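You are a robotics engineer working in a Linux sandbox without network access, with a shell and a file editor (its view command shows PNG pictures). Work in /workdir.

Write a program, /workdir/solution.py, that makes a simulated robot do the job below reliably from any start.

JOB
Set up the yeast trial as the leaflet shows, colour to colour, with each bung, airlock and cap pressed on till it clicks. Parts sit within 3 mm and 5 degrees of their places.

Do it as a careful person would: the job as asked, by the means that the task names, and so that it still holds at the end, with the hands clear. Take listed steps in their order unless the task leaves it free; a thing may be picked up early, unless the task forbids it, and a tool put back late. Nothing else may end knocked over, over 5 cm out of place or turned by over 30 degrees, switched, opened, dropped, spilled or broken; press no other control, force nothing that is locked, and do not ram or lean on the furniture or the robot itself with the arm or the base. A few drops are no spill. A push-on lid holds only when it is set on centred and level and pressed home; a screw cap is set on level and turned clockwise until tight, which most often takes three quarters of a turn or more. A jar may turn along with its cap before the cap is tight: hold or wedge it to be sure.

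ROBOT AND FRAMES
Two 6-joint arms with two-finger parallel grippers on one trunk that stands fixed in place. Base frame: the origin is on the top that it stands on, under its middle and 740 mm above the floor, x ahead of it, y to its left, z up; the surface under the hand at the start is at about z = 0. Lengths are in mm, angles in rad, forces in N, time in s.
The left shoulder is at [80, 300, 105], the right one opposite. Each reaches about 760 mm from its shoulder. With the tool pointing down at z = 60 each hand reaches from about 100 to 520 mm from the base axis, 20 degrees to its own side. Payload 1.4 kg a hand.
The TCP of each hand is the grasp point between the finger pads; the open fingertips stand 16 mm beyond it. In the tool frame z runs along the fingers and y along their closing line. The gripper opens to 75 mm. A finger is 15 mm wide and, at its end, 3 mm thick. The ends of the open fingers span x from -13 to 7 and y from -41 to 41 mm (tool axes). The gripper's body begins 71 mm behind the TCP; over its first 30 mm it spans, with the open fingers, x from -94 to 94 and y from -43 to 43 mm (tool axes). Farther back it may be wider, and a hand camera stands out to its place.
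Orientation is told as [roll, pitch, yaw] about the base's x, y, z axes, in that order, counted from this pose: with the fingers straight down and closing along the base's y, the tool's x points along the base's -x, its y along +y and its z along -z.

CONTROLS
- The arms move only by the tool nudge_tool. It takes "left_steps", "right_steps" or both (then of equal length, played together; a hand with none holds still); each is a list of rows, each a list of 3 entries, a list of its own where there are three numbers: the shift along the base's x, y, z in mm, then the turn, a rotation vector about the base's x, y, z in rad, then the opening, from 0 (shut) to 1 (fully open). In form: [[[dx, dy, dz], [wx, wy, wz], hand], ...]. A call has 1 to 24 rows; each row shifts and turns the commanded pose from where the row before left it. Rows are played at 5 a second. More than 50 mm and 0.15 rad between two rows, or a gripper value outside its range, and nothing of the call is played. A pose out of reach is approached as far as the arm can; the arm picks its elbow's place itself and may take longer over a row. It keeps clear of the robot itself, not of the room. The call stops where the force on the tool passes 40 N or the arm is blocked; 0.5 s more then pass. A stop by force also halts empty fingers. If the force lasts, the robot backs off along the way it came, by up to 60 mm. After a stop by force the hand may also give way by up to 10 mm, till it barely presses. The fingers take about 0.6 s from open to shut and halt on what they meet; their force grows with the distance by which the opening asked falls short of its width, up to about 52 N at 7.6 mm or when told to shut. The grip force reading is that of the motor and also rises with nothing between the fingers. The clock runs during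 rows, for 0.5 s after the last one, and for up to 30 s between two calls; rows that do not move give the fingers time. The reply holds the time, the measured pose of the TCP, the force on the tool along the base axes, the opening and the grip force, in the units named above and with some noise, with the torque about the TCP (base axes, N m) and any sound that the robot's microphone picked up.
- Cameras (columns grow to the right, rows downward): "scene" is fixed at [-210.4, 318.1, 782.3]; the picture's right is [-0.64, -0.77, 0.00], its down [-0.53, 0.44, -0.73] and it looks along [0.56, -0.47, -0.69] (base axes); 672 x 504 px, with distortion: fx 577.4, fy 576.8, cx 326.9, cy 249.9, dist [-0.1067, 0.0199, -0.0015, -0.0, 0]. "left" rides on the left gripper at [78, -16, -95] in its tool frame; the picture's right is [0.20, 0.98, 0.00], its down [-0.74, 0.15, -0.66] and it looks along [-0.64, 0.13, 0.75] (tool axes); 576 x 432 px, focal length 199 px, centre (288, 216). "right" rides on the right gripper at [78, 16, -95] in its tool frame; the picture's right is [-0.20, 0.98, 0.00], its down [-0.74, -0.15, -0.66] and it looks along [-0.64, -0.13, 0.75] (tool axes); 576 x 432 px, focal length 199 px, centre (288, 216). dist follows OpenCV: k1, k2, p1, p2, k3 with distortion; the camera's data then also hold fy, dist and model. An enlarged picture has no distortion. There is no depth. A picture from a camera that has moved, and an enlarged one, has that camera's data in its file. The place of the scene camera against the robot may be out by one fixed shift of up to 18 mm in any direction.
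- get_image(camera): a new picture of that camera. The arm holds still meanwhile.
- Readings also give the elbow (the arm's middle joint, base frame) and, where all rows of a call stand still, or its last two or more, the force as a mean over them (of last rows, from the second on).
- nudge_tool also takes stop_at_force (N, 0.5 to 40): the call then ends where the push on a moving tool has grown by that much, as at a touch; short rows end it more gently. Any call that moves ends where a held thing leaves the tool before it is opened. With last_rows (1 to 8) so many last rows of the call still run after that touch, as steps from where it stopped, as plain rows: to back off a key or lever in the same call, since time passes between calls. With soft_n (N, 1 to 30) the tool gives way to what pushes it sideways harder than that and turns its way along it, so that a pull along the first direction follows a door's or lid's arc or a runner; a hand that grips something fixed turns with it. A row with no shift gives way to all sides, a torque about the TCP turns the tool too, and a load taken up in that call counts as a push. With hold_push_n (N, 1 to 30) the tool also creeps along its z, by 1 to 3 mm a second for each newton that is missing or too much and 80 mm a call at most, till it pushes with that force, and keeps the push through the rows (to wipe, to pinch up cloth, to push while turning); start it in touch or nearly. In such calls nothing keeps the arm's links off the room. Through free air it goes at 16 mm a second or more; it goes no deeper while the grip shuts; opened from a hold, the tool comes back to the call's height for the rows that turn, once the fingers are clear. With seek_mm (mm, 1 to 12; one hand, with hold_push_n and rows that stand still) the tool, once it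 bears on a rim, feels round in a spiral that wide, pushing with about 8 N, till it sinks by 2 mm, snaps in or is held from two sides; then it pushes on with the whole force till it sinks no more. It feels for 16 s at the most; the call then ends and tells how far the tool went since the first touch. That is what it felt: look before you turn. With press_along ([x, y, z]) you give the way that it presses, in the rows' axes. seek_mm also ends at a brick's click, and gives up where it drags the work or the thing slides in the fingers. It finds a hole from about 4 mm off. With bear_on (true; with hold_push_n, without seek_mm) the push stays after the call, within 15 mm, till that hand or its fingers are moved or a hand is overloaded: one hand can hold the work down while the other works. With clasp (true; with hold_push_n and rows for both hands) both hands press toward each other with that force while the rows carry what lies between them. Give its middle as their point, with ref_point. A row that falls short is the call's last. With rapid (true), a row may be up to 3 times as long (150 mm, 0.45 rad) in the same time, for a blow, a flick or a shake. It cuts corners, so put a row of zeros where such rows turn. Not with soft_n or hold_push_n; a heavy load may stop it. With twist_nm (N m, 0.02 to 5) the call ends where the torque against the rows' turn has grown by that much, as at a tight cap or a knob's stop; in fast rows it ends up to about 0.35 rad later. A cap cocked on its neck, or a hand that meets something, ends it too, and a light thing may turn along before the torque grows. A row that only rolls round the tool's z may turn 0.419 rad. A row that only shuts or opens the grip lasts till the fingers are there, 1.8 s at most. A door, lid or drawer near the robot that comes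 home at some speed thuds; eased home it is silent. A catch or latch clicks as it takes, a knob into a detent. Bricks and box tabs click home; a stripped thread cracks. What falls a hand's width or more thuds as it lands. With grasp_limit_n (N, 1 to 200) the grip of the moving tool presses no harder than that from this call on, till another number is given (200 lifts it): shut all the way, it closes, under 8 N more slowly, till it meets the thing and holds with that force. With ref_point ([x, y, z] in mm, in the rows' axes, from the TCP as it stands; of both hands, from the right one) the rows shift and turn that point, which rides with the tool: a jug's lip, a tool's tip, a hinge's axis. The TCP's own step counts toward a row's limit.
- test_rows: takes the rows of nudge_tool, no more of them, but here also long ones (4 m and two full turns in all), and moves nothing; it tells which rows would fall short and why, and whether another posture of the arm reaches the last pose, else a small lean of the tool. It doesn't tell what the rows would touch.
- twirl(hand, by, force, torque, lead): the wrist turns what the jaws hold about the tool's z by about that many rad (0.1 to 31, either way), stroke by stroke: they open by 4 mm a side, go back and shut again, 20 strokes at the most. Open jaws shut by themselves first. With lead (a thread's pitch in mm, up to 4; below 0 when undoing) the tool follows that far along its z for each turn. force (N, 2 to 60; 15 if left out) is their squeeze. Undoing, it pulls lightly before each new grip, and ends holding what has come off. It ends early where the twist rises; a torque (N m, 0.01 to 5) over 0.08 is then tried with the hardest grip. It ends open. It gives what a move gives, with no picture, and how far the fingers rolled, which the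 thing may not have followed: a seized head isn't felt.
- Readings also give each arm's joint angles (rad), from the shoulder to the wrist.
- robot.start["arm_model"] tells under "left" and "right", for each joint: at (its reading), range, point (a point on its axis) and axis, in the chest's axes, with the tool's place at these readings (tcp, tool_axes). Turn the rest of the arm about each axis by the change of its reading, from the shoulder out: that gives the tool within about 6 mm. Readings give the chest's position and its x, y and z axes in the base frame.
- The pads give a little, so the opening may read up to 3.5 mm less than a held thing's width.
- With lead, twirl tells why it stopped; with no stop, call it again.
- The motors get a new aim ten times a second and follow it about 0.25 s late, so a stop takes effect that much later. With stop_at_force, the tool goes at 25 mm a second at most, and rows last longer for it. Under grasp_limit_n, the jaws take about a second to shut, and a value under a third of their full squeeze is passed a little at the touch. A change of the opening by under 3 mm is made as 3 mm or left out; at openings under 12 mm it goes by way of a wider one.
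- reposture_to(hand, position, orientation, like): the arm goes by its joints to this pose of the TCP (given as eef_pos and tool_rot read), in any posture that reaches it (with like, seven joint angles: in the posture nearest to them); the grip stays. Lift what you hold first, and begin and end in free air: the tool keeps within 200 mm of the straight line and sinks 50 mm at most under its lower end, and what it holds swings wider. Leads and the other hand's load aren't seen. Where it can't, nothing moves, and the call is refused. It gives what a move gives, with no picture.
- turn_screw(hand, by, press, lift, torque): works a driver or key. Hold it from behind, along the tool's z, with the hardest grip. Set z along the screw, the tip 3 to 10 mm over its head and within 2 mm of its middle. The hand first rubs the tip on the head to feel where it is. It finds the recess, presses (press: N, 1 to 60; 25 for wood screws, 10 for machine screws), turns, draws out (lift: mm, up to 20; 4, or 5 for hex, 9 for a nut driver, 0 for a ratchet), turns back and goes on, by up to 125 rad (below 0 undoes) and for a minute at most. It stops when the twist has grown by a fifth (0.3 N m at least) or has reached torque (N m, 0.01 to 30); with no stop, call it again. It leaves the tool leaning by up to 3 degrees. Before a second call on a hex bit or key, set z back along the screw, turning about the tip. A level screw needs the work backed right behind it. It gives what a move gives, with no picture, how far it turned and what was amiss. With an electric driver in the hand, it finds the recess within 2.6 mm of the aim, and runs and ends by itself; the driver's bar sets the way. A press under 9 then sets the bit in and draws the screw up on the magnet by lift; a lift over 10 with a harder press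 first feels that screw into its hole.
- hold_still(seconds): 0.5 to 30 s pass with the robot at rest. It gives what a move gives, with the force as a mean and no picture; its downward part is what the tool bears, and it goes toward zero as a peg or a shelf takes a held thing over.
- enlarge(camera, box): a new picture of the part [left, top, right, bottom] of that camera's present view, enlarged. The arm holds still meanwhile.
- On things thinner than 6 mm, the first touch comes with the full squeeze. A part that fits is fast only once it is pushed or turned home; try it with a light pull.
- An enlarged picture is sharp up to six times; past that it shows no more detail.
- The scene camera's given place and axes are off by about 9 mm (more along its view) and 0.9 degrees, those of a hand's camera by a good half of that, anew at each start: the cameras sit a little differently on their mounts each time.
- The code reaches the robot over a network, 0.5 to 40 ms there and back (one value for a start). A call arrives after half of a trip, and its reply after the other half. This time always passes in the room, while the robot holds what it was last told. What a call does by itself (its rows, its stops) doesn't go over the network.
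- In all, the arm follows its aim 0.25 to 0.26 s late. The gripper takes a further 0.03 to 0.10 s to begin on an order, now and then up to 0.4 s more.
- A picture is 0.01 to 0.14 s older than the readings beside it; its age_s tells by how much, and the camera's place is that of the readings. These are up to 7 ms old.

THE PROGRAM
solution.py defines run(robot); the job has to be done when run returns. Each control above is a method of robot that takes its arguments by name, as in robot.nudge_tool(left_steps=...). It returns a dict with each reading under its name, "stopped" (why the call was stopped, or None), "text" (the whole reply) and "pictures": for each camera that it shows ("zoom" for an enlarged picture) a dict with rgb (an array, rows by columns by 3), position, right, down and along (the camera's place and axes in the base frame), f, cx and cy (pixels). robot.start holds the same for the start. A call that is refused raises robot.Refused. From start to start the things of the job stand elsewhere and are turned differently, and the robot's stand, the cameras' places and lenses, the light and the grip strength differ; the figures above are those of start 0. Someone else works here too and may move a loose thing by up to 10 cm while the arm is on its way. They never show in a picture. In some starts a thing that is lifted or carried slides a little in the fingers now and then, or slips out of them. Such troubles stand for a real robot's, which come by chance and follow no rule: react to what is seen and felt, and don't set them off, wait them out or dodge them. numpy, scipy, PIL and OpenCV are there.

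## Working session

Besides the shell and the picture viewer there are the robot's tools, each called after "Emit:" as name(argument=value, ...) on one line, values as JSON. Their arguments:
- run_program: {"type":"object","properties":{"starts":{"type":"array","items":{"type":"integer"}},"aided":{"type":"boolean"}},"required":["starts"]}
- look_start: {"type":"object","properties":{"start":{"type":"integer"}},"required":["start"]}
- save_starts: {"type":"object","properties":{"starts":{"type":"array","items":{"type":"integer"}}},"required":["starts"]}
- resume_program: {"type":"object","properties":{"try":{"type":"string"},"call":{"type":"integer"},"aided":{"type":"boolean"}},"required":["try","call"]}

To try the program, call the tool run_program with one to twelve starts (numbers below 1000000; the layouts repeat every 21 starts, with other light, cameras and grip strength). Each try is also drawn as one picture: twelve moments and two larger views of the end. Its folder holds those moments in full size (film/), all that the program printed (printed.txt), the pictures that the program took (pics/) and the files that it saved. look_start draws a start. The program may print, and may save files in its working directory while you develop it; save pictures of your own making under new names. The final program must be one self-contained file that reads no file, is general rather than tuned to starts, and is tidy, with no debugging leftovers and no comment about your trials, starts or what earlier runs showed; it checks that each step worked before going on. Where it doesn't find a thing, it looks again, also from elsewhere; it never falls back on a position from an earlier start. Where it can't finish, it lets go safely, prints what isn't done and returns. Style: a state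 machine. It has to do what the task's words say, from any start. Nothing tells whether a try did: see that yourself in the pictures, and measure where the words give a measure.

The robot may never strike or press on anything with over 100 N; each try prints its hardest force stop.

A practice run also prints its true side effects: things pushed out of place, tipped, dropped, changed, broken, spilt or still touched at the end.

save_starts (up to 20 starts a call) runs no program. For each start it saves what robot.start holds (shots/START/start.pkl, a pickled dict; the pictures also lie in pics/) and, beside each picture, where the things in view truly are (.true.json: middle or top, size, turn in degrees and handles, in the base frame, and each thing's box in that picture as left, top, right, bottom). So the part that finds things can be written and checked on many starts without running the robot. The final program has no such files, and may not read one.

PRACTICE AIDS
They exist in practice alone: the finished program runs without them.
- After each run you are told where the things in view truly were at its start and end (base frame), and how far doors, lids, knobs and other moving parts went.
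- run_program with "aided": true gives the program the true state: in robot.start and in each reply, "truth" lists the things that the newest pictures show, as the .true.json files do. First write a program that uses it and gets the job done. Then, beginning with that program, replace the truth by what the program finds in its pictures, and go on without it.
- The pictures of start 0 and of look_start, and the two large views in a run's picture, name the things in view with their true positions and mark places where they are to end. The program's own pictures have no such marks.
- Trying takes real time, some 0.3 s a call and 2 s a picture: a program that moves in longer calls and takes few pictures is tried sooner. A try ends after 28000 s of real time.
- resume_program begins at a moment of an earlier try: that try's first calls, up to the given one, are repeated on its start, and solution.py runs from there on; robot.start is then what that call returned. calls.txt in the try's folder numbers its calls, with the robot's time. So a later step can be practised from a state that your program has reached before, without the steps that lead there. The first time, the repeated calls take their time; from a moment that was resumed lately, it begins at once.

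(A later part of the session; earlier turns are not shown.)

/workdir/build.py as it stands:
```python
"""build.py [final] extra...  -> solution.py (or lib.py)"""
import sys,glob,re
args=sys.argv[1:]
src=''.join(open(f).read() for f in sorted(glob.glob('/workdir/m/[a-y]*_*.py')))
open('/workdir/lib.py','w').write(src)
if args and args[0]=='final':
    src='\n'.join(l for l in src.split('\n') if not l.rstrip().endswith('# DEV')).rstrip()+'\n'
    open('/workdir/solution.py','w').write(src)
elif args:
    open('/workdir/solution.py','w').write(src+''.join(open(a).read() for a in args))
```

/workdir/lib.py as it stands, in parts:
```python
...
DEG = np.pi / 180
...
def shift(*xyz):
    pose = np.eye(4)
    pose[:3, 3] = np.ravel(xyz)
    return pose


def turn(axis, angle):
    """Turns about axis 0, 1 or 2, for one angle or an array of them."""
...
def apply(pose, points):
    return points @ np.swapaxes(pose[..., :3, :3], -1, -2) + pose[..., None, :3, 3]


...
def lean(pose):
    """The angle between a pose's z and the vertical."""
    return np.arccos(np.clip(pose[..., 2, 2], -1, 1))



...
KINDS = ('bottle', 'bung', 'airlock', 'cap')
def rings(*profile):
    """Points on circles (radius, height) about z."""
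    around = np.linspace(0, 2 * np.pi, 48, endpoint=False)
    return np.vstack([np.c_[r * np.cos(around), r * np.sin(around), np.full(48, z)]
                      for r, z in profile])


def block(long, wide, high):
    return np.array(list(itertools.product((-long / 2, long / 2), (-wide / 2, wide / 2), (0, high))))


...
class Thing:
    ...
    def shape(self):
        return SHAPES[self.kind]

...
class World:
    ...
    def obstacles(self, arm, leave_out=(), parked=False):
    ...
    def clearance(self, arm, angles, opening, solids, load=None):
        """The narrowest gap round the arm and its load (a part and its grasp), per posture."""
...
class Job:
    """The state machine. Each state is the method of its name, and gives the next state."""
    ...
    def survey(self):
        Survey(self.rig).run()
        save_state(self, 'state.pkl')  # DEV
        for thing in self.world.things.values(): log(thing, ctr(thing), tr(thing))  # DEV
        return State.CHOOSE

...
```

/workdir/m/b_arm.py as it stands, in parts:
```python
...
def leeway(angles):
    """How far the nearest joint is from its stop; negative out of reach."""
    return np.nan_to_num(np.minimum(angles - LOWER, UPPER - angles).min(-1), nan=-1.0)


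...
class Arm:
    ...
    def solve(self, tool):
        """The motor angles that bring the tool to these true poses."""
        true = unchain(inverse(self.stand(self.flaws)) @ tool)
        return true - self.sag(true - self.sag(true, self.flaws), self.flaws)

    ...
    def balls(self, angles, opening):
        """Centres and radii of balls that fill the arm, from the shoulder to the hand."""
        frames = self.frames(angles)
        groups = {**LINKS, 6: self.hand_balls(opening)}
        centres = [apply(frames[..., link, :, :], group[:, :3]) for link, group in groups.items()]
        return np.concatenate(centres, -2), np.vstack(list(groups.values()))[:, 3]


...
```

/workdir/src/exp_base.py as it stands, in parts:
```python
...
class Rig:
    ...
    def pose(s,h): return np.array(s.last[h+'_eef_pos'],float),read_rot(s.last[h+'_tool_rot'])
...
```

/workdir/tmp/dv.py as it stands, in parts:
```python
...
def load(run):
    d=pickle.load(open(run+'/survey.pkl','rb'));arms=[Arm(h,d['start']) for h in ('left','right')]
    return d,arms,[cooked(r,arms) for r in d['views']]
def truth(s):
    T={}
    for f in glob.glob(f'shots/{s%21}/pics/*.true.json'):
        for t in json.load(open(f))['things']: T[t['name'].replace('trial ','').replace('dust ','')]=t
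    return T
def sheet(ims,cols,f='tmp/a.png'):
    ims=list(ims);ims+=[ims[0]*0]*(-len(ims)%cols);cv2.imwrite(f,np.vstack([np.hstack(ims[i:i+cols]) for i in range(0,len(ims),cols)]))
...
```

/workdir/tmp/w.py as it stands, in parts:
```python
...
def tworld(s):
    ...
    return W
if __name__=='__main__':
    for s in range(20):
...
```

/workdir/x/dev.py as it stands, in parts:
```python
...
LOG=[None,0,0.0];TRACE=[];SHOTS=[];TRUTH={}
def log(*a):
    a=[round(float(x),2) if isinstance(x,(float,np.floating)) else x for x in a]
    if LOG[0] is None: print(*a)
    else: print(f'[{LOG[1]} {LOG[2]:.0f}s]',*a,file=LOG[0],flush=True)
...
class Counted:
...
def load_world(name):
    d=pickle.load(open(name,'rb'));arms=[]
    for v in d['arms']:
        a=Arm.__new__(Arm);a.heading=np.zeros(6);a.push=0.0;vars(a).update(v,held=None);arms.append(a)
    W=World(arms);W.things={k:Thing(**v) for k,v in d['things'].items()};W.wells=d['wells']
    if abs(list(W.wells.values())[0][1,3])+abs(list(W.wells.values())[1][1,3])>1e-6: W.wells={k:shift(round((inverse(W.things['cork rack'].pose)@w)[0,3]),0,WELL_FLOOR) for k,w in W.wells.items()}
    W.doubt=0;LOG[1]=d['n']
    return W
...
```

```bash
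cd /workdir; ./lb 028 0 9999
```

```text
[203 0s] SURVEY 
[203 0s] move yellow bung right seat 2.74 tilt 20 [54.2 19.6 13.4 39.5 -1.2 2.3]
[228 465s] in 9 [-0.1 -0. 1.5] [0.9 -0.1 0.1] F [2.6 -0.2 4. ] w 35.3 [369, -200, 147] tilt 2 yaw 29 [371, -200, 72] tilt 0 yaw -80.0
[230 467s] in 6 [0. -0. 2.1] [0.8 -0.5 0.1] F [-0.3 -0.8 9.4] w 34.7 [369, -200, 146] tilt 1 yaw 29 [371, -200, 72] tilt 0 yaw -80.0
[230 467s] TWIST yellow bung
[231 470s] twist 14 off [1.8 -0.7 -2.9] [-0.6 0.5 1.5] F [-0.3 0.2 3.3] w 34.7 [372, -199, 143] tilt 1 yaw -39 [372, -199, 72] tilt 0 yaw -129.0
[232 471s] twist 4 off [0.2 0.8 -1.5] [0. -0.3 -2. ] F [2.9 0.4 -0.4] w 34.7 [370, -198, 143] tilt 1 yaw -23 [371, -198, 72] tilt 1 yaw -113.0
[233 472s] push 7.5 off [1.2 -0.4 4. ] [0.2 -0.6 0.8] F [-0.1 -0.2 14.7] w 34.7 [371, -199, 141] tilt 1 yaw -22 [371, -199, 72] tilt 0 yaw -112.0
[234 473s] push 15.0 off [1.7 -0.6 1.8] [0.2 -0.7 0.8] F [-1.2 -0.3 14.7] w 34.7 [371, -199, 138] tilt 1 yaw -22 [371, -199, 72] tilt 0 yaw -112.0
[235 473s] SOUND heard: snap
[235 474s] push 22.5 off [1.9 -0.1 1.5] [0.1 -0.7 0.9] F [-0.8 -0.5 22.5] w 34.7 [372, -199, 136] tilt 1 yaw -22 [371, -199, 72] tilt 0 yaw -112.0
[239 477s] check [0.8 0.3 -0.8] -0.76 True True
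[239 477s] move blue bung right seat 2.77 tilt 20 [61.7 34.1 -8.3 46.5 -0.3 -0. ]
[261 511s] in 9 [1.1 0.9 -0.4] [-0.3 0.3 0.1] F [1.2 -1.3 0.6] w 37.2 [370, -293, 145] tilt 1 yaw 59 [370, -294, 72] tilt 0 yaw -177.0
[263 513s] in 6 [0.9 1.2 0.6] [-0.3 0.3 0.2] F [1.3 -1. 1.6] w 36.9 [370, -293, 143] tilt 1 yaw 59 [370, -294, 72] tilt 0 yaw -177.0
[263 513s] TWIST blue bung
[264 516s] twist 14 off [-0.5 -1.7 -1.2] [-0.1 0.5 0.1] F [-3. -0.5 0. ] w 36.9 [372, -293, 143] tilt 1 yaw -11 [372, -293, 72] tilt 0 yaw 169.0
[265 518s] twist 4 off [-0.9 -0.2 -0.6] [-0.2 -0.3 -1.3] F [2.4 -0.5 -0.3] w 36.9 [371, -293, 143] tilt 0 yaw 8 [371, -294, 72] tilt 0 yaw -173.0
[266 518s] push 7.5 off [0.3 1.4 4. ] [0. -0.3 1.1] F [0.1 0. 13.8] w 36.9 [371, -294, 141] tilt 0 yaw 8 [372, -294, 72] tilt 0 yaw -172.0
[267 519s] push 15.0 off [0.9 0.2 3.4] [0. -0.4 0.9] F [-0.8 -0.2 18.6] w 36.9 [371, -294, 140] tilt 0 yaw 8 [372, -294, 72] tilt 0 yaw -172.0
[268 519s] SOUND heard: snap
[268 520s] push 22.5 off [1. -0.3 2.2] [0.1 -0.5 0.9] F [-2. -0.1 21.1] w 36.9 [372, -293, 136] tilt 0 yaw 8 [372, -294, 72] tilt 0 yaw -172.0
[272 523s] check [0.2 0.9 -0.4] -0.36 True True
[272 523s] move red bung right seat 2.89 tilt 20 [49.2 45.6 -27.5 54.2 0.5 -2.4]
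[290 548s] in 9 [-0.9 0.5 1.6] [0.9 -0.1 -0. ] F [0.9 -0.3 7.3] w 37.5 [370, -105, 148] tilt 1 yaw -105 [371, -105, 72] tilt 0 yaw -5.0
[292 550s] in 6 [-0.8 0.5 2.5] [1.1 -0.2 0.2] F [-0.1 -0.8 10.2] w 36.9 [370, -105, 146] tilt 1 yaw -105 [371, -105, 72] tilt 0 yaw -5.0
[292 550s] TWIST red bung
[293 554s] twist 14 off [-1.4 0. -2.4] [-0.7 0.6 0.6] F [-1.8 -0.8 2.6] w 36.9 [369, -104, 144] tilt 1 yaw -174 [371, -104, 72] tilt 0 yaw -69.0
[294 555s] twist 4 off [0.3 -0.9 -1.9] [0. 0. -1.6] F [1.8 1.4 1.8] w 36.9 [371, -105, 143] tilt 1 yaw -156 [371, -105, 72] tilt 0 yaw -66.0
[295 556s] push 7.5 off [0. 0.2 4. ] [0.2 -0.5 0.8] F [-2.2 -1.1 17.5] w 36.9 [371, -105, 141] tilt 2 yaw -155 [371, -105, 72] tilt 0 yaw -65.0
[296 557s] push 15.0 off [0. 1.3 3. ] [0.3 -0.6 1. ] F [-3.6 -1.7 21.1] w 36.9 [371, -105, 140] tilt 2 yaw -155 [371, -105, 72] tilt 0 yaw -65.0
[297 557s] SOUND heard: snap
[297 558s] push 22.5 off [0.4 0.5 0.3] [0.1 -0.3 1.1] F [-1.2 -0.3 23.3] w 36.9 [371, -105, 136] tilt 1 yaw -155 [371, -105, 72] tilt 0 yaw -65.0
[301 561s] check [0.6 -0.7 -0.5] -0.53 True True
[301 561s] move blue airlock right seat 4.36 tilt 90 [-5. 38.2 -12.6 66.9 0.2 62.4]
```

```bash
cd /workdir && cat > tmp/map.py <<'EOF'
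from w import *
def draw(W,title,S=0.5):
    im=np.full((int(950*S),int(1400*S),3),255,'u1')
    P=lambda p:np.stack([(620-p[...,1])*S,(860-p[...,0])*S],-1).astype(np.int32)
    col=dict(red=(0,0,220),yellow=(0,190,220),blue=(220,60,0),cork=(60,110,170),wood=(120,190,220),white=(120,120,120))
    for y in (300,-300):
        for r in (45,600,680): cv2.circle(im,P(np.array([60,y])).tolist(),int(r*S),(200,200,200),1)
    for t in sorted(W.things.values(),key=lambda t:t.kind in KINDS):
        for b,top,x,y,r in t.shape.solids:
            pts=rings((r,b),(r,top)) if r else block(2*x,2*y,top-b)+(0,0,b)
            pts=apply(t.pose,pts)
            if t.kind=='leaflet': pts=apply(t.pose,block(2*x,2*y,1))
            h=cv2.convexHull(P(pts));cv2.polylines(im,[h],True,col[t.colour],1,cv2.LINE_AA)
        if t.kind in KINDS: cv2.putText(im,t.kind[:2],(P(t.middle)+(-7,4)).tolist(),0,.35,(0,0,0),1)
    cv2.putText(im,title,(5,20),0,.6,(0,0,0),1);return im
if __name__=='__main__':
    ims=[draw(tworld(int(s)),s) for s in sys.argv[1:]]
    if len(ims)%2: ims.append(ims[0]*0)
    cv2.imwrite('tmp/a.png',np.vstack([np.hstack(ims[i:i+2]) for i in range(0,len(ims),2)]))
EOF
./py tmp/map.py 8 11 13 19 2 9; cat tmp/dv.py | head -20
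```

```text
from lib import *
exec(open('x/dev.py').read())
import glob,json,sys
def load(run):
    d=pickle.load(open(run+'/survey.pkl','rb'));arms=[Arm(h,d['start']) for h in ('left','right')]
    return d,arms,[cooked(r,arms) for r in d['views']]
def truth(s):
    T={}
    for f in glob.glob(f'shots/{s%21}/pics/*.true.json'):
        for t in json.load(open(f))['things']: T[t['name'].replace('trial ','').replace('dust ','')]=t
    return T
def sheet(ims,cols,f='tmp/a.png'):
    ims=list(ims);ims+=[ims[0]*0]*(-len(ims)%cols);cv2.imwrite(f,np.vstack([np.hstack(ims[i:i+cols]) for i in range(0,len(ims),cols)]))
import lib
for _n in ('log','trace','shot','tr','ctr'): setattr(lib,_n,globals()[_n])
def fitfile(run,pat,state=None):
    W=load_world(state or open('resume.txt').read().strip());out=[]
    for f in sorted(glob.glob(f'runs/{run}/fits/{pat}.pkl')):
        d=pickle.load(open(f,'rb'));t=Thing(d['kind'],d['colour'],d['prior']);V=[cooked(r,W.arms) for r in d['views']]
        d['n']=int(f.split('/')[-1][:4]);d['tool']=V[0].arm.tool();out.append((d,t,V))
```

View /workdir/tmp/a.png

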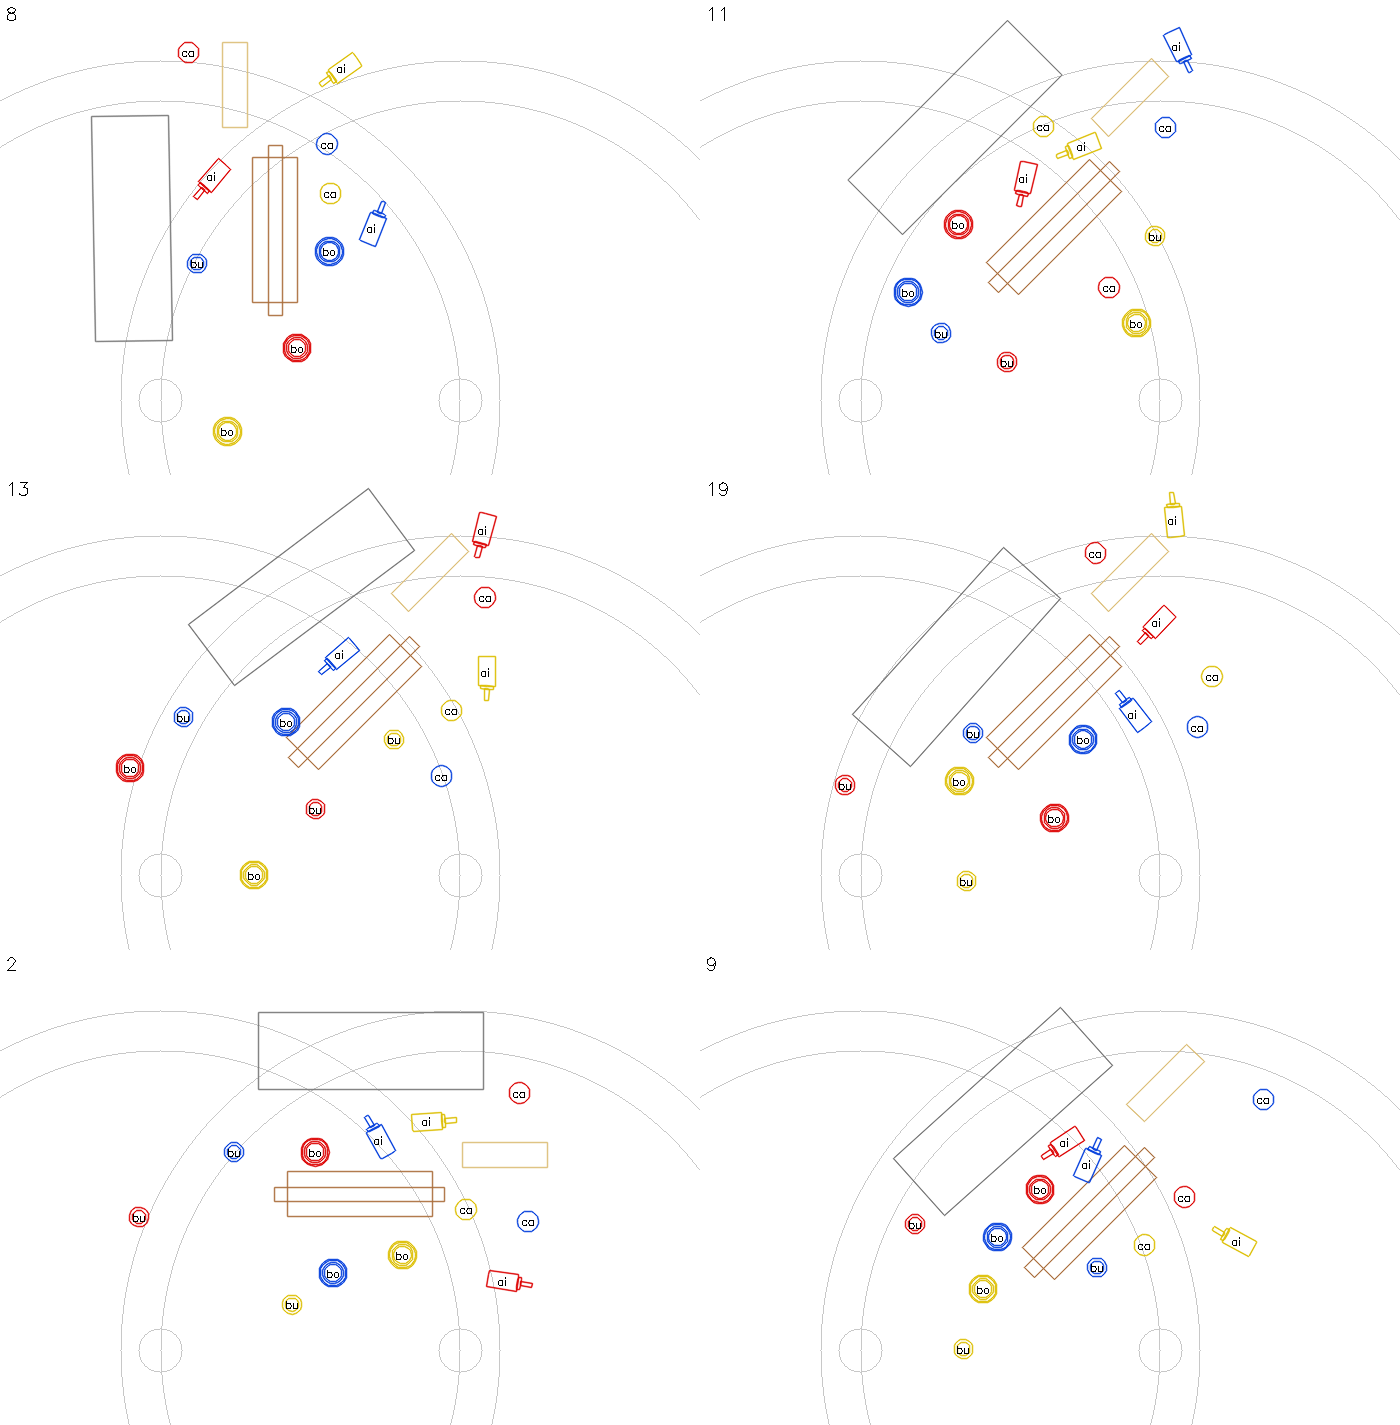

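```bash
cd /workdir && cat > tmp/r1.py <<'EOF'
from w import *
W=tworld(11);a=W.arms[1];W.things={}
sol=W.obstacles(a,parked=True)
for opening in (0,50):
  for roll in (0,10,20,30,45,60,75,90,110,-20,-45,-90):
    best=(0,)
    R,T=np.meshgrid(np.arange(600,800,3.),np.arange(20,95,2.));R=R.ravel();T=T.ravel()
    tools=np.array([shift(60+r,-300,14) for r in R])@turn(1,np.pi-T*DEG)@turn(2,roll*DEG)@shift(0,0,-14)
    q=a.solve(tools);ok=(leeway(q)>0.03)&(W.clearance(a,q,opening if abs(roll)<35 else 0,sol)>3)
    if ok.any():
        i=np.argmax(R*ok);c=a.balls(q[i],opening);low=(c[0][:,2]-c[1])[c[1]>10].min()
        print(opening,roll,R[i],T[i],(q[i]/DEG).round(),'low',low.round())
EOF
./py tmp/r1.py; python3 - <<'EOF'
import pickle
d=pickle.load(open('/workdir/shots/11/start.pkl','rb'))
for j in d['arm_model']['right']['joints'] if 'joints' in d['arm_model']['right'] else d['arm_model']['right'].items(): print(j)
EOF
```

```text
0 0 693.0 50.0 [ -0.  72. -64.  31.   0.   0.] low 7.0
0 10 702.0 52.0 [ -1.  73. -65.  29.   1.  10.] low 5.0
0 20 711.0 54.0 [ -2.  74. -65.  26.   1.  19.] low 5.0
0 30 720.0 56.0 [ -2.  75. -64.  22.   2.  29.] low 8.0
0 45 750.0 64.0 [ -3.  79. -65.  11.   3.  44.] low 3.0
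0 60 771.0 72.0 [ -4.  82. -63.  -3.   4.  59.] low 3.0
0 75 768.0 68.0 [ -4.  82. -65.   3.   4.  74.] low 6.0
0 90 774.0 68.0 [ -4.  86. -69.   4.   4.  88.] low 4.0
0 110 750.0 54.0 [ -4.  80. -67.  22.   3. 108.] low 4.0
0 -20 696.0 50.0 [  1.  73. -67.  32.  -1. -19.] low 7.0
0 -45 717.0 54.0 [  3.  74. -63.  24.  -2. -43.] low 8.0
0 -90 774.0 68.0 [  4.  85. -68.   3.  -4. -88.] low 4.0
50 0 693.0 50.0 [ -0.  72. -64.  31.   0.   0.] low 7.0
50 10 702.0 52.0 [ -1.  73. -65.  29.   1.  10.] low 5.0
50 20 696.0 50.0 [ -2.  74. -67.  32.   1.  19.] low 15.0
50 30 636.0 36.0 [ -2.  68. -63.  48.   2.  28.] low 49.0
50 45 750.0 64.0 [ -3.  79. -65.  11.   3.  44.] low 3.0
50 60 771.0 72.0 [ -4.  82. -63.  -3.   4.  59.] low -5.0
50 75 768.0 68.0 [ -4.  82. -65.   3.   4.  74.] low -4.0
50 90 774.0 68.0 [ -4.  86. -69.   4.   4.  88.] low -6.0
50 110 750.0 54.0 [ -4.  80. -67.  22.   3. 108.] low -9.0
50 -20 696.0 50.0 [  1.  73. -67.  32.  -1. -19.] low 7.0
50 -45 717.0 54.0 [  3.  74. -63.  24.  -2. -43.] low 8.0
50 -90 774.0 68.0 [  4.  85. -68.   3.  -4. -88.] low -6.0
('at', [0.00471, 0.43494, 0.0, 1.27043, 1.4303, 1.5619, 0.01361])
('range', [[-2.58309, 3.01942], [-1.53589, 2.05949], [0.0, 0.0], [0.03491, 3.05433], [-1.53589, 1.53589], [0.03491, 3.10669], [-2.05949, 2.05949]])
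('point', [[60.0, -300.0, -40.9], [80.0, -299.9, 0.0], [80.0, -299.9, 0.0], [191.2, -299.4, 239.5], [442.1, -298.2, 266.0], [482.0, -298.0, 192.3], [442.7, -297.9, 156.7]])
('axis', [[0.0, 0.0, 1.0], [-0.0047, 1.0, 0.0], [0.0, 0.0, 0.0], [-0.0047, 1.0, 0.0], [-0.0047, 1.0, 0.0], [-1.0, -0.0047, -0.006], [0.006, 0.009, -0.9999]])
('slides', [False, False, False, False, False, False, False])
('tcp', [399.5, -296.3, 25.5])
('tool_axes', [[-0.9999, 0.0088, -0.0059], [0.0088, 0.9999, 0.0091], [0.006, 0.009, -0.9999]])
```

```bash
cd /workdir && cat > x/r2.py <<'EOF'


def run(robot):
    LOG[0]=open('log.txt','w');job=Job(Counted(robot))
    try: job.survey()
    except Exception: log(traceback.format_exc());print(traceback.format_exc()[-600:])
    pickle.dump(TRUTH,open('truth.pkl','wb'))
    print(len(job.world.things),'calls',LOG[1],'t',LOG[2])
EOF
python3 build.py x/dev.py x/r2.py
```

```text
(no output)
```

Emit:
run_program(starts=[107,113,114,116,118,121,123,124], aided=true)

```text
start 107: the program ran to its end; ended at 230 s after 101 calls; force stops 0; side effects: none; picture: runs/029_start107/film.png
truly, at the start (base frame, mm): red trial bottle middle [456.0, -10.0, 64.0], turned -45.0 degrees; yellow trial bottle middle [250.0, -185.0, 64.0], turned 119.0 degrees; blue trial bottle middle [214.0, -46.0, 64.0], turned 63.0 degrees; red bung middle [326.0, 342.0, 14.0], turned -154.0 degrees; red airlock middle [196.0, -400.0, 17.0], turned -99.0 degrees; red dust cap middle [574.0, -419.0, 8.0], turned 177.0 degrees; yellow bung middle [151.0, 36.0, 14.0], turned 180.0 degrees; yellow airlock middle [517.0, -249.0, 17.0], turned -86.0 degrees; yellow dust cap middle [341.0, -312.0, 8.0], turned 80.0 degrees; blue bung middle [456.0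, 152.0, 14.0], turned -135.0 degrees; blue airlock middle [489.0, -135.0, 17.0], turned 29.0 degrees; blue dust cap middle [317.0, -436.0, 8.0], turned 72.0 degrees; airlock stand middle [450.0, -390.0, 14.0], turned -90.0 degrees; leaflet middle [676.0, -121.0, 133.0], turned -90.0 degrees
truly, at the end (base frame, mm): red trial bottle middle [456.0, -10.0, 64.0], turned -45.0 degrees; yellow trial bottle middle [250.0, -185.0, 64.0], turned 119.0 degrees; blue trial bottle middle [214.0, -46.0, 64.0], turned 63.0 degrees; red bung middle [326.0, 342.0, 14.0], turned -154.0 degrees; red airlock middle [196.0, -400.0, 17.0], turned -99.0 degrees; red dust cap middle [574.0, -419.0, 8.0], turned 177.0 degrees; yellow bung middle [151.0, 36.0, 14.0], turned 180.0 degrees; yellow airlock middle [517.0, -249.0, 17.0], turned -86.0 degrees; yellow dust cap middle [341.0, -312.0, 8.0], turned 80.0 degrees; blue bung middle [456.0, 152.0, 14.0], turned -135.0 degrees; blue airlock middle [489.0, -135.0, 17.0], turned 29.0 degrees; blue dust cap middle [317.0, -436.0, 8.0], turned 72.0 degrees
15 calls 101 t 229.8

start 113: the program ran to its end; ended at 217 s after 101 calls; force stops 0; side effects: none; picture: runs/029_start113/film.png
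truly, at the start (base frame, mm): red trial bottle middle [164.0, 26.0, 64.0], turned -115.0 degrees; yellow trial bottle middle [-3.0, 165.0, 64.0], turned -108.0 degrees; blue trial bottle middle [357.0, -39.0, 64.0], turned 169.0 degrees; red bung middle [80.0, -75.0, 14.0], turned -41.0 degrees; red airlock middle [498.0, 200.0, 17.0], turned 139.0 degrees; red dust cap middle [755.0, 243.0, 8.0], turned -24.0 degrees; yellow bung middle [250.0, -140.0, 14.0], turned 160.0 degrees; yellow airlock middle [716.0, -58.0, 17.0], turned 124.0 degrees; yellow dust cap middle [473.0, -41.0, 8.0], turned -65.0 degrees; blue bung middle [333.0, 226.0, 14.0], turned 130.0 degrees; blue airlock middle [415.0, -131.0, 17.0], turned -22.0 degrees; blue dust cap middle [572.0, -34.0, 8.0], turned -148.0 degrees; leaflet middle [403.0, 374.0, 133.0], turned 1.0 degrees; airlock stand middle [690.0, 150.0, 14.0], turned 0.0 degrees
truly, at the end (base frame, mm): red trial bottle middle [164.0, 26.0, 64.0], turned -115.0 degrees; yellow trial bottle middle [-3.0, 165.0, 64.0], turned -108.0 degrees; blue trial bottle middle [357.0, -39.0, 64.0], turned 169.0 degrees; red bung middle [80.0, -75.0, 14.0], turned -41.0 degrees; red airlock middle [498.0, 200.0, 17.0], turned 139.0 degrees; red dust cap middle [755.0, 243.0, 8.0], turned -24.0 degrees; yellow bung middle [250.0, -140.0, 14.0], turned 160.0 degrees; yellow airlock middle [716.0, -58.0, 17.0], turned 124.0 degrees; yellow dust cap middle [473.0, -41.0, 8.0], turned -65.0 degrees; blue bung middle [333.0, 226.0, 14.0], turned 130.0 degrees; blue airlock middle [415.0, -131.0, 17.0], turned -22.0 degrees; blue dust cap middle [572.0, -34.0, 8.0], turned -148.0 degrees; airlock stand middle [690.0, 150.0, 14.0], turned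 0.0 degrees
15 calls 101 t 216.5

start 114: the program ran to its end; ended at 432 s after 169 calls; force stops 0; side effects: none; picture: runs/029_start114/film.png
truly, at the start (base frame, mm): red trial bottle middle [381.0, -60.0, 64.0], turned 131.0 degrees; yellow trial bottle middle [182.0, 54.0, 64.0], turned 79.0 degrees; blue trial bottle middle [286.0, 25.0, 64.0], turned -83.0 degrees; red bung middle [312.0, 190.0, 14.0], turned 150.0 degrees; red airlock middle [469.0, -102.0, 17.0], turned 123.0 degrees; red dust cap middle [366.0, -349.0, 8.0], turned 132.0 degrees; yellow bung middle [62.0, 93.0, 14.0], turned 122.0 degrees; yellow airlock middle [282.0, -446.0, 17.0], turned 62.0 degrees; yellow dust cap middle [270.0, -269.0, 8.0], turned 25.0 degrees; blue bung middle [225.0, -174.0, 14.0], turned 109.0 degrees; blue airlock middle [442.0, -161.0, 17.0], turned -24.0 degrees; blue dust cap middle [561.0, -507.0, 8.0], turned -105.0 degrees; airlock stand middle [594.0, -311.0, 14.0], turned -45.0 degrees; leaflet middle [550.0, 27.0, 133.0], turned -48.0 degrees
truly, at the end (base frame, mm): yellow trial bottle middle [182.0, 54.0, 64.0], turned 79.0 degrees; blue trial bottle middle [286.0, 25.0, 64.0], turned -83.0 degrees; red bung middle [312.0, 190.0, 14.0], turned 150.0 degrees; red airlock middle [469.0, -102.0, 17.0], turned 123.0 degrees; red dust cap middle [366.0, -349.0, 8.0], turned 132.0 degrees; yellow bung middle [62.0, 93.0, 14.0], turned 122.0 degrees; yellow airlock middle [282.0, -446.0, 17.0], turned 62.0 degrees; yellow dust cap middle [270.0, -269.0, 8.0], turned 25.0 degrees; blue bung middle [225.0, -174.0, 14.0], turned 109.0 degrees; blue airlock middle [442.0, -161.0, 17.0], turned -24.0 degrees
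15 calls 169 t 432.1

start 116: the program ran to its end; ended at 241 s after 103 calls; force stops 0; side effects: none; picture: runs/029_start116/film.png
truly, at the start (base frame, mm): red trial bottle middle [411.0, 103.0, 64.0], turned -49.0 degrees; yellow trial bottle middle [214.0, -253.0, 64.0], turned -119.0 degrees; blue trial bottle middle [276.0, 204.0, 64.0], turned 60.0 degrees; red bung middle [136.0, 6.0, 14.0], turned -28.0 degrees; red airlock middle [491.0, -28.0, 17.0], turned 167.0 degrees; red dust cap middle [285.0, -198.0, 8.0], turned 100.0 degrees; yellow bung middle [388.0, -290.0, 14.0], turned -139.0 degrees; yellow airlock middle [563.0, -135.0, 17.0], turned 111.0 degrees; yellow dust cap middle [607.0, -67.0, 8.0], turned -158.0 degrees; blue bung middle [194.0, 138.0, 14.0], turned 139.0 degrees; blue airlock middle [757.0, -342.0, 17.0], turned -155.0 degrees; blue dust cap middle [605.0, -311.0, 8.0], turned 84.0 degrees; airlock stand middle [665.0, -240.0, 14.0], turned -45.0 degrees; leaflet middle [618.0, 123.0, 133.0], turned -45.0 degrees
truly, at the end (base frame, mm): red trial bottle middle [411.0, 103.0, 64.0], turned -49.0 degrees; yellow trial bottle middle [214.0, -253.0, 64.0], turned -119.0 degrees; blue trial bottle middle [276.0, 204.0, 64.0], turned 60.0 degrees; red bung middle [136.0, 6.0, 14.0], turned -28.0 degrees; red airlock middle [491.0, -28.0, 17.0], turned 167.0 degrees; red dust cap middle [285.0, -198.0, 8.0], turned 100.0 degrees; yellow bung middle [388.0, -290.0, 14.0], turned -139.0 degrees; yellow airlock middle [563.0, -135.0, 17.0], turned 111.0 degrees; yellow dust cap middle [607.0, -67.0, 8.0], turned -158.0 degrees; blue bung middle [194.0, 138.0, 14.0], turned 139.0 degrees;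 blue airlock middle [757.0, -342.0, 17.0], turned -155.0 degrees; blue dust cap middle [605.0, -311.0, 8.0], turned 84.0 degrees; leaflet middle [618.0, 123.0, 133.0], turned -45.0 degrees; airlock stand middle [665.0, -240.0, 14.0], turned -45.0 degrees
15 calls 103 t 240.9

start 118: the program ran to its end; ended at 225 s after 104 calls; force stops 0; side effects: none; picture: runs/029_start118/film.png
truly, at the start (base frame, mm): red trial bottle middle [274.0, 360.0, 64.0], turned 97.0 degrees; yellow trial bottle middle [60.0, 112.0, 64.0], turned -94.0 degrees; blue trial bottle middle [366.0, 48.0, 64.0], turned 70.0 degrees; red bung middle [192.0, -11.0, 14.0], turned -117.0 degrees; red airlock middle [738.0, -345.0, 17.0], turned 165.0 degrees; red dust cap middle [615.0, -350.0, 8.0], turned -160.0 degrees; yellow bung middle [331.0, -168.0, 14.0], turned 4.0 degrees; yellow airlock middle [453.0, -354.0, 17.0], turned 179.0 degrees; yellow dust cap middle [389.0, -283.0, 8.0], turned -166.0 degrees; blue bung middle [376.0, 253.0, 14.0], turned -95.0 degrees; blue airlock middle [493.0, -54.0, 17.0], turned 131.0 degrees; blue dust cap middle [258.0, -263.0, 8.0], turned 22.0 degrees; airlock stand middle [665.0, -240.0, 14.0], turned -45.0 degrees; leaflet middle [650.0, 28.0, 133.0], turned -53.0 degrees
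truly, at the end (base frame, mm): red trial bottle middle [274.0, 360.0, 64.0], turned 97.0 degrees; blue trial bottle middle [366.0, 48.0, 64.0], turned 70.0 degrees; red bung middle [192.0, -11.0, 14.0], turned -117.0 degrees; red airlock middle [738.0, -345.0, 17.0], turned 165.0 degrees; red dust cap middle [615.0, -350.0, 8.0], turned -160.0 degrees; yellow bung middle [331.0, -168.0, 14.0], turned 4.0 degrees; yellow airlock middle [453.0, -354.0, 17.0], turned 179.0 degrees; yellow dust cap middle [389.0, -283.0, 8.0], turned -166.0 degrees; blue bung middle [376.0, 253.0, 14.0], turned -95.0 degrees; blue airlock middle [493.0, -54.0, 17.0], turned 131.0 degrees; blue dust cap middle [258.0, -263.0, 8.0], turned 22.0 degrees
15 calls 104 t 224.8

start 121: the program ran to its end; ended at 249 s after 105 calls; force stops 0; side effects: none; picture: runs/029_start121/film.png
truly, at the start (base frame, mm): red trial bottle middle [342.0, 35.0, 64.0], turned 129.0 degrees; yellow trial bottle middle [495.0, -104.0, 64.0], turned -126.0 degrees; blue trial bottle middle [399.0, 141.0, 64.0], turned -30.0 degrees; red bung middle [231.0, -128.0, 14.0], turned -173.0 degrees; red airlock middle [511.0, -320.0, 17.0], turned 72.0 degrees; red dust cap middle [317.0, -533.0, 8.0], turned 109.0 degrees; yellow bung middle [214.0, 76.0, 14.0], turned -39.0 degrees; yellow airlock middle [487.0, -196.0, 17.0], turned -9.0 degrees; yellow dust cap middle [590.0, -504.0, 8.0], turned 94.0 degrees; blue bung middle [531.0, 21.0, 14.0], turned -149.0 degrees; blue airlock middle [531.0, -478.0, 17.0], turned 88.0 degrees; blue dust cap middle [302.0, -207.0, 8.0], turned 63.0 degrees; airlock stand middle [450.0, -490.0, 14.0], turned -90.0 degrees; leaflet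 middle [674.0, -200.0, 133.0], turned -90.0 degrees
truly, at the end (base frame, mm): red trial bottle middle [342.0, 35.0, 64.0], turned 129.0 degrees; yellow trial bottle middle [495.0, -104.0, 64.0], turned -126.0 degrees; blue trial bottle middle [399.0, 141.0, 64.0], turned -30.0 degrees; red bung middle [231.0, -128.0, 14.0], turned -173.0 degrees; red airlock middle [511.0, -320.0, 17.0], turned 72.0 degrees; red dust cap middle [317.0, -533.0, 8.0], turned 109.0 degrees; yellow airlock middle [487.0, -196.0, 17.0], turned -9.0 degrees; yellow dust cap middle [590.0, -504.0, 8.0], turned 94.0 degrees; blue bung middle [531.0, 21.0, 14.0], turned -149.0 degrees; blue airlock middle [531.0, -478.0, 17.0], turned 88.0 degrees; blue dust cap middle [302.0, -207.0, 8.0], turned 63.0 degrees; leaflet middle [674.0, -200.0, 133.0], turned -90.0 degrees; airlock stand middle [450.0, -490.0, 14.0], turned -90.0 degrees
15 calls 105 t 249.0

start 123: the program ran to its end; ended at 262 s after 107 calls; force stops 0; side effects: none; picture: runs/029_start123/film.png
truly, at the start (base frame, mm): red trial bottle middle [127.0, -14.0, 64.0], turned -71.0 degrees; yellow trial bottle middle [476.0, -152.0, 64.0], turned 176.0 degrees; blue trial bottle middle [143.0, -203.0, 64.0], turned 121.0 degrees; red bung middle [213.0, 74.0, 14.0], turned 80.0 degrees; red airlock middle [345.0, -417.0, 17.0], turned -128.0 degrees; red dust cap middle [156.0, -597.0, 8.0], turned -176.0 degrees; yellow bung middle [226.0, -192.0, 14.0], turned 17.0 degrees; yellow airlock middle [375.0, -283.0, 40.0], turned 16.0 degrees; yellow dust cap middle [238.0, -600.0, 8.0], turned 96.0 degrees; blue bung middle [594.0, -4.0, 14.0], turned 172.0 degrees; blue airlock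 middle [401.0, -637.0, 17.0], turned -16.0 degrees; leaflet middle [623.0, -280.0, 133.0], turned -90.0 degrees; airlock stand middle [450.0, -490.0, 14.0], turned -90.0 degrees
truly, at the end (base frame, mm): red trial bottle middle [127.0, -14.0, 64.0], turned -71.0 degrees; yellow trial bottle middle [476.0, -152.0, 64.0], turned 176.0 degrees; blue trial bottle middle [143.0, -203.0, 64.0], turned 121.0 degrees; red bung middle [213.0, 74.0, 14.0], turned 80.0 degrees; red airlock middle [345.0, -417.0, 17.0], turned -128.0 degrees; red dust cap middle [156.0, -597.0, 8.0], turned -176.0 degrees; yellow bung middle [226.0, -192.0, 14.0], turned 17.0 degrees; yellow airlock middle [375.0, -283.0, 40.0], turned 16.0 degrees; yellow dust cap middle [238.0, -600.0, 8.0], turned 96.0 degrees; blue bung middle [594.0, -4.0, 14.0], turned 172.0 degrees; blue airlock middle [401.0, -637.0, 17.0], turned -16.0 degrees; blue dust cap middle [258.0, -342.0, 8.0], turned -62.0 degrees
15 calls 107 t 261.7

start 124: the simulator could not run this start; take another
```

```bash
cd /workdir; ls -la --time-style=full-iso runs/029*/state.pkl | cut -c30-
```

```text
 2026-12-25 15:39:04.065150126 +0000 runs/029_start107/state.pkl
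 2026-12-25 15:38:02.829608119 +0000 runs/029_start113/state.pkl
 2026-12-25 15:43:52.636635809 +0000 runs/029_start114/state.pkl
 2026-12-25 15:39:18.955130221 +0000 runs/029_start116/state.pkl
 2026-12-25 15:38:56.077022567 +0000 runs/029_start118/state.pkl
 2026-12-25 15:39:25.907540892 +0000 runs/029_start121/state.pkl
 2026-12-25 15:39:21.959049940 +0000 runs/029_start123/state.pkl
```

```bash
cd /workdir && cut -c1-260 runs/029_start114/log.txt | head -50; cat > tmp/sv.py <<'EOF'
from dv import *
for run in sys.argv[1:]:
    W=load_world(run+'/state.pkl');T=pickle.load(open(run+'/truth.pkl','rb'));E=[];N=[]
    for n,t in W.things.items():
        if n in T: E.append(np.r_[(t.pose@[0,0,t.shape.height/2,1])[:3]-T[n]['centre'],lean(t.pose)/DEG-T[n]['tilt']]);N.append(n)
    E=np.array(E);m=np.median(E,0);k=np.abs(E-m).max(1).argsort()[::-1][:2]
    print(run,len(E),m,[(N[i],(E[i]-m).round(1).tolist()) for i in k],'rack',W.things['cork rack'].pose[:2,3]-m[:2])
EOF
./py tmp/sv.py runs/029_start1{07,13,14,16,18,21,23}
```

```text
[58 125s] BA 24 513 0.18 0.95 [80, 4, 21, 94, 168, 100, 57, 4, 4, 2, 132, 33, 67, 76, 25, 25, 147, 44, 118, 44, 176, 144, 126, 81]
[58 125s] leaflet 194 387
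[58 125s] rack 0.73 0.75
[58 125s] stand 0.61 0.82
[58 125s] red True [('bung', 369.0, -350.0, 10.0, 0.65), ('airlock', 383.0, -345.0, 11.0, 0.42), ('cap', 370.0, -350.0, 12.0, 0.94), ('bung', 318.0, 189.0, 19.0, 0.7), ('airlock', 483.0, -117.0, 17.0, 0.94), ('bottle', 385.0, -61.0, 62.0, 0.72), ('airlock', 50
[58 125s] red False []
[58 125s] yellow True [('airlock', 280.0, -459.0, 20.0, 0.56), ('bung', 275.0, -271.0, 9.0, 0.82), ('cap', 275.0, -270.0, 11.0, 0.88), ('bung', 68.0, 93.0, 15.0, 0.71), ('cap', 69.0, 93.0, 13.0, 0.43)]
[58 125s] yellow False []
[58 125s] blue True [('bung', 565.0, -509.0, 10.0, 0.88), ('cap', 566.0, -509.0, 12.0, 0.87), ('airlock', 438.0, -157.0, 15.0, 0.72), ('bottle', 292.0, 24.0, 60.0, 0.76), ('bung', 231.0, -174.0, 20.0, 0.94), ('cap', 232.0, -176.0, 19.0, 0.59)]
[58 125s] blue False []
[58 125s] level [0.3 0.3 0.1] [-1.4 -0.2  0.4  0.4  0.6  0.2 -3.5  0.1  0.1 -0.7]
[58 125s] labels [[0.0, 0.0, 0.0], [1.0, 0.0, 0.0], [0.0, 0.0, 0.2]]
[92 224s] BA 38 1169 0.21 0.91 [110, 33, 35, 158, 237, 135, 127, 7, 24, 11, 186, 67, 134, 159, 79, 66, 229, 85, 140, 43, 264, 241, 169, 135, 212, 147, 77, 174, 208, 90, 144, 140, 93, 76, 15, 99, 191, 196]
[92 224s] leaflet 397 419
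[92 224s] rack 0.73 0.81
[92 224s] stand 0.67 0.9
[92 224s] red True [('bung', 370.0, -351.0, 4.0, 0.74), ('cap', 371.0, -351.0, 5.0, 1.0), ('airlock', 483.0, -116.0, 12.0, 0.82), ('bung', 319.0, 188.0, 15.0, 1.0), ('cap', 320.0, 188.0, 16.0, 0.46), ('bottle', 386.0, -62.0, 59.0, 0.72), ('airlock', 501.0, -14
[92 224s] red False []
[92 224s] yellow True [('bung', 275.0, -271.0, 6.0, 0.75), ('cap', 275.0, -272.0, 4.0, 0.87), ('airlock', 282.0, -461.0, 11.0, 0.88), ('bung', 69.0, 93.0, 14.0, 0.9), ('cap', 69.0, 93.0, 10.0, 0.54)]
[92 224s] yellow False []
[92 224s] blue True [('bung', 565.0, -510.0, 6.0, 0.92), ('cap', 567.0, -510.0, 5.0, 0.96), ('airlock', 438.0, -158.0, 13.0, 0.87), ('bung', 231.0, -175.0, 15.0, 0.98), ('cap', 232.0, -176.0, 15.0, 0.53), ('bottle', 293.0, 23.0, 57.0, 0.76)]
[92 224s] blue False []
[92 224s] level [-0.1  0.3  4.4] [-0.1  0.2  0.1 -0.2  0.8 -0.3 -0.3  0.3 -0.4  0.1]
[92 224s] labels [[0.0, 0.0, 0.0], [1.6, 0.0, 0.0], [0.0, 0.0, 0.0]]
[127 324s] BA 52 1907 0.23 0.89 [186, 35, 47, 206, 329, 168, 179, 37, 54, 48, 247, 89, 147, 161, 106, 99, 284, 123, 154, 51, 295, 274, 214, 146, 237, 187, 120, 184, 237, 99, 153, 187, 133, 103, 31, 159, 239, 333, 356, 102, 274, 45, 199, 253, 241, 78, 72, 283, 
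[127 324s] leaflet 582 411
[127 324s] rack 0.79 0.86
[127 324s] stand 0.73 0.89
[127 324s] red True [('bung', 370.0, -351.0, 7.0, 0.73), ('cap', 371.0, -351.0, 8.0, 0.97), ('bung', 319.0, 188.0, 18.0, 1.0), ('cap', 319.0, 188.0, 15.0, 0.48), ('airlock', 482.0, -114.0, 17.0, 0.79), ('bottle', 387.0, -62.0, 60.0, 0.8), ('airlock', 501.0, -1
[127 324s] red False []
[127 324s] yellow True [('bung', 275.0, -271.0, 10.0, 0.9), ('cap', 275.0, -271.0, 6.0, 0.9), ('airlock', 281.0, -460.0, 15.0, 0.73), ('bung', 68.0, 93.0, 19.0, 0.89), ('cap', 69.0, 92.0, 18.0, 0.43), ('bottle', 188.0, 53.0, 60.0, 0.8)]
[127 324s] yellow False [('cap', 69.0, 93.0, 20.0, 0.51)]
[127 324s] blue True [('bung', 564.0, -510.0, 8.0, 0.88), ('cap', 566.0, -510.0, 8.0, 0.93), ('airlock', 437.0, -158.0, 16.0, 0.91), ('bung', 231.0, -175.0, 18.0, 0.99), ('cap', 230.0, -174.0, 12.0, 0.42), ('bottle', 293.0, 23.0, 60.0, 0.75), ('bottle', 293.0,
[127 324s] blue False []
[127 324s] level [-0.  -0.1 -0.7] [-0.1 -0.5  0.1 -0.1  0.  -9.5 -0.2  0.2  0.4  0.2]
[127 324s] labels [[0.0, 0.0, 0.0], [1.6, 0.0, 0.0], [0.0, 0.0, 0.2]]
[169 432s] BA 71 2506 0.25 0.88 [219, 36, 66, 239, 320, 160, 207, 55, 64, 57, 275, 109, 160, 170, 113, 104, 336, 122, 162, 65, 361, 283, 254, 164, 240, 209, 129, 210, 231, 99, 162, 224, 149, 116, 30, 170, 228, 340, 374, 138, 273, 54, 216, 256, 280, 84, 80, 311
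[169 432s] leaflet 708 422
[169 432s] rack 0.76 0.89
[169 432s] stand 0.73 0.92
[169 432s] red True [('bung', 370.0, -351.0, 9.0, 0.63), ('cap', 371.0, -351.0, 8.0, 0.93), ('airlock', 481.0, -115.0, 16.0, 0.96), ('bung', 318.0, 188.0, 18.0, 1.0), ('bottle', 386.0, -61.0, 61.0, 0.76), ('airlock', 497.0, -137.0, 15.0, 0.51)]
[169 432s] red False []
[169 432s] yellow True [('bung', 275.0, -272.0, 8.0, 0.84), ('cap', 275.0, -271.0, 7.0, 0.92), ('airlock', 281.0, -460.0, 14.0, 0.74), ('bung', 68.0, 93.0, 18.0, 0.91), ('cap', 68.0, 92.0, 17.0, 0.41), ('bottle', 188.0, 53.0, 60.0, 0.8), ('bottle', 188.0, 53.0
[169 432s] yellow False []
[169 432s] blue True [('bung', 564.0, -510.0, 8.0, 0.82), ('cap', 566.0, -510.0, 8.0, 0.94), ('airlock', 437.0, -158.0, 16.0, 0.81), ('bung', 231.0, -175.0, 19.0, 0.97), ('bottle', 292.0, 24.0, 61.0, 0.78), ('bottle', 292.0, 24.0, 61.0, 0.78)]
[169 432s] blue False []
[169 432s] level [-0.1  0.1  0.1] [ 0.  -0.2 -0.  -0.   0.2 -0.7 -0.1 -0.1  0.6  0.1  0.1]
[169 432s] labels [[1.8, 0.0, 3.0], [2.2, 1.0, 0.0], [1.0, 0.0, 1.6]]
[169 432s] white leaflet [542.1   5.4 131.5] lean 60.0 
[169 432s] cork rack [ 337.9 -164.7   20. ] lean 0.0 
runs/029_start107 12 [-7.1 -3.3  0.1  0. ] [('red airlock', [-0.7, -0.1, -1.7, -0.0]), ('red bung', [1.7, 0.4, -0.6, -0.0])] rack [ 370.  -100.4]
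runs/029_start113 12 [10.7  0.  -0.2  0. ] [('yellow airlock', [1.5, 0.1, -1.3, -0.0]), ('red bottle', [-1.1, -0.1, -0.3, 0.0])] rack [399.7  70. ]
runs/029_start114 12 [ 5.9 -1.6 -0.2  0. ] [('yellow airlock', [-1.2, -1.9, -2.5, -0.0]), ('blue cap', [-0.7, -1.9, 0.6, 0.0])] rack [ 332.  -163.1]
runs/029_start116 12 [ 5.2  6.6 -0.1  0. ] [('blue bottle', [-4.5, -0.5, -0.3, 0.0]), ('blue bung', [-4.0, -2.3, 0.2, -0.0])] rack [402.7 -92.1]
runs/029_start118 12 [ 2.  -0.8 -0.1  0. ] [('red airlock', [1.0, -2.6, -0.7, -0.0]), ('red bottle', [2.4, 1.7, 0.1, 0.0])] rack [403.3 -92.3]
runs/029_start121 12 [-11.4  -4.7  -0.2   0. ] [('red cap', [-5.8, 1.9, 0.5, -0.0]), ('yellow cap', [-4.3, -2.3, -0.1, 0.0])] rack [ 369.2 -199.1]
runs/029_start123 12 [ 6.2  2.3 -0.1  0. ] [('blue airlock', [-0.4, -2.4, -1.9, -0.0]), ('yellow airlock', [0.7, 1.6, -1.2, -2.1])] rack [ 370.2 -200.1]
```

```bash
cd /workdir && ls runs/029_start114/ runs/029_start114/pics | head -20; grep labels runs/029*/log.txt runs/027*/log.txt | cut -c1-150; ./py -c "
from dv import *
W=load_world('runs/029_start114/state.pkl');print({k:v[0,3] for k,v in W.wells.items()},W.things['cork rack'].pose.round(2))
fs=sorted(glob.glob('runs/029_start114/pics/*.png'));print(len(fs))
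sheet([cv2.resize(cv2.imread(f),(384,288)) for f in fs[-20:]],4)"
```

```text
runs/029_start114/:
calls.txt
film
film.png
log.txt
pics
printed.txt
solution.py
state.pkl
truth.pkl

runs/029_start114/pics:
000_left.json
000_left.png
000_right.json
000_right.png
000_scene.json
000_scene.png
007_left.json
007_left.png
runs/029_start107/log.txt:[58 126s] labels [[0.0, 0.0, 3.8], [0.0, 2.2, 0.0], [3.0, 0.0, 0.0]]
runs/029_start107/log.txt:[101 230s] labels [[0.0, 0.0, 6.8], [0.0, 5.2, 0.0], [5.0, 0.0, 0.0]]
runs/029_start113/log.txt:[55 113s] labels [[1.0, 0.0, 0.0], [0.0, 0.6, 0.0], [0.0, 0.0, 2.0]]
runs/029_start113/log.txt:[101 216s] labels [[8.8, 0.0, 0.0], [0.0, 6.6, 1.8], [0.0, 0.0, 9.8]]
runs/029_start114/log.txt:[58 125s] labels [[0.0, 0.0, 0.0], [1.0, 0.0, 0.0], [0.0, 0.0, 0.2]]
runs/029_start114/log.txt:[92 224s] labels [[0.0, 0.0, 0.0], [1.6, 0.0, 0.0], [0.0, 0.0, 0.0]]
runs/029_start114/log.txt:[127 324s] labels [[0.0, 0.0, 0.0], [1.6, 0.0, 0.0], [0.0, 0.0, 0.2]]
runs/029_start114/log.txt:[169 432s] labels [[1.8, 0.0, 3.0], [2.2, 1.0, 0.0], [1.0, 0.0, 1.6]]
runs/029_start116/log.txt:[56 115s] labels [[0.0, 0.0, 2.0], [0.0, 3.0, 0.0], [2.0, 0.0, 0.0]]
runs/029_start116/log.txt:[103 241s] labels [[0.0, 0.0, 7.0], [0.0, 9.0, 0.0], [6.0, 0.0, 0.0]]
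runs/029_start118/log.txt:[59 118s] labels [[0.0, 0.0, 3.0], [0.0, 2.0, 0.0], [2.0, 0.0, 0.8]]
runs/029_start118/log.txt:[104 225s] labels [[0.0, 0.0, 9.0], [0.0, 7.0, 0.0], [5.0, 0.0, 2.2]]
runs/029_start121/log.txt:[58 126s] labels [[0.0, 0.0, 3.0], [0.0, 2.0, 0.0], [1.0, 0.0, 0.0]]
runs/029_start121/log.txt:[105 249s] labels [[0.0, 0.0, 6.0], [0.0, 4.0, 0.0], [5.0, 0.0, 0.0]]
runs/029_start123/log.txt:[58 126s] labels [[0.0, 0.0, 4.0], [0.0, 3.0, 0.0], [2.0, 0.0, 0.0]]
runs/029_start123/log.txt:[107 262s] labels [[0.0, 0.0, 8.0], [0.0, 9.0, 0.0], [9.0, 0.0, 0.0]]
runs/027_start3/log.txt:[60 128s] labels [[0.0, 0.0, 4.0], [0.0, 2.0, 0.0], [1.0, 0.0, 0.0]]
runs/027_start3/log.txt:[110 260s] labels [[0.0, 0.0, 8.0], [0.0, 6.0, 0.0], [3.0, 0.0, 0.0]]
runs/027_start6/log.txt:[56 115s] labels [[0.0, 0.0, 1.4], [0.0, 1.4, 0.4], [3.0, 0.0, 0.0]]
runs/027_start6/log.txt:[101 234s] labels [[0.0, 0.0, 4.0], [0.2, 3.4, 0.4], [5.6, 0.0, 0.0]]
{'blue': np.float64(-95.0), 'red': np.float64(0.0), 'yellow': np.float64(95.0)} [[  -0.7   -0.7   -0.   337.9]
 [   0.7   -0.7    0.  -164.7]
 [  -0.     0.     1.     0.1]
 [   0.     0.     0.     1. ]]
74
```

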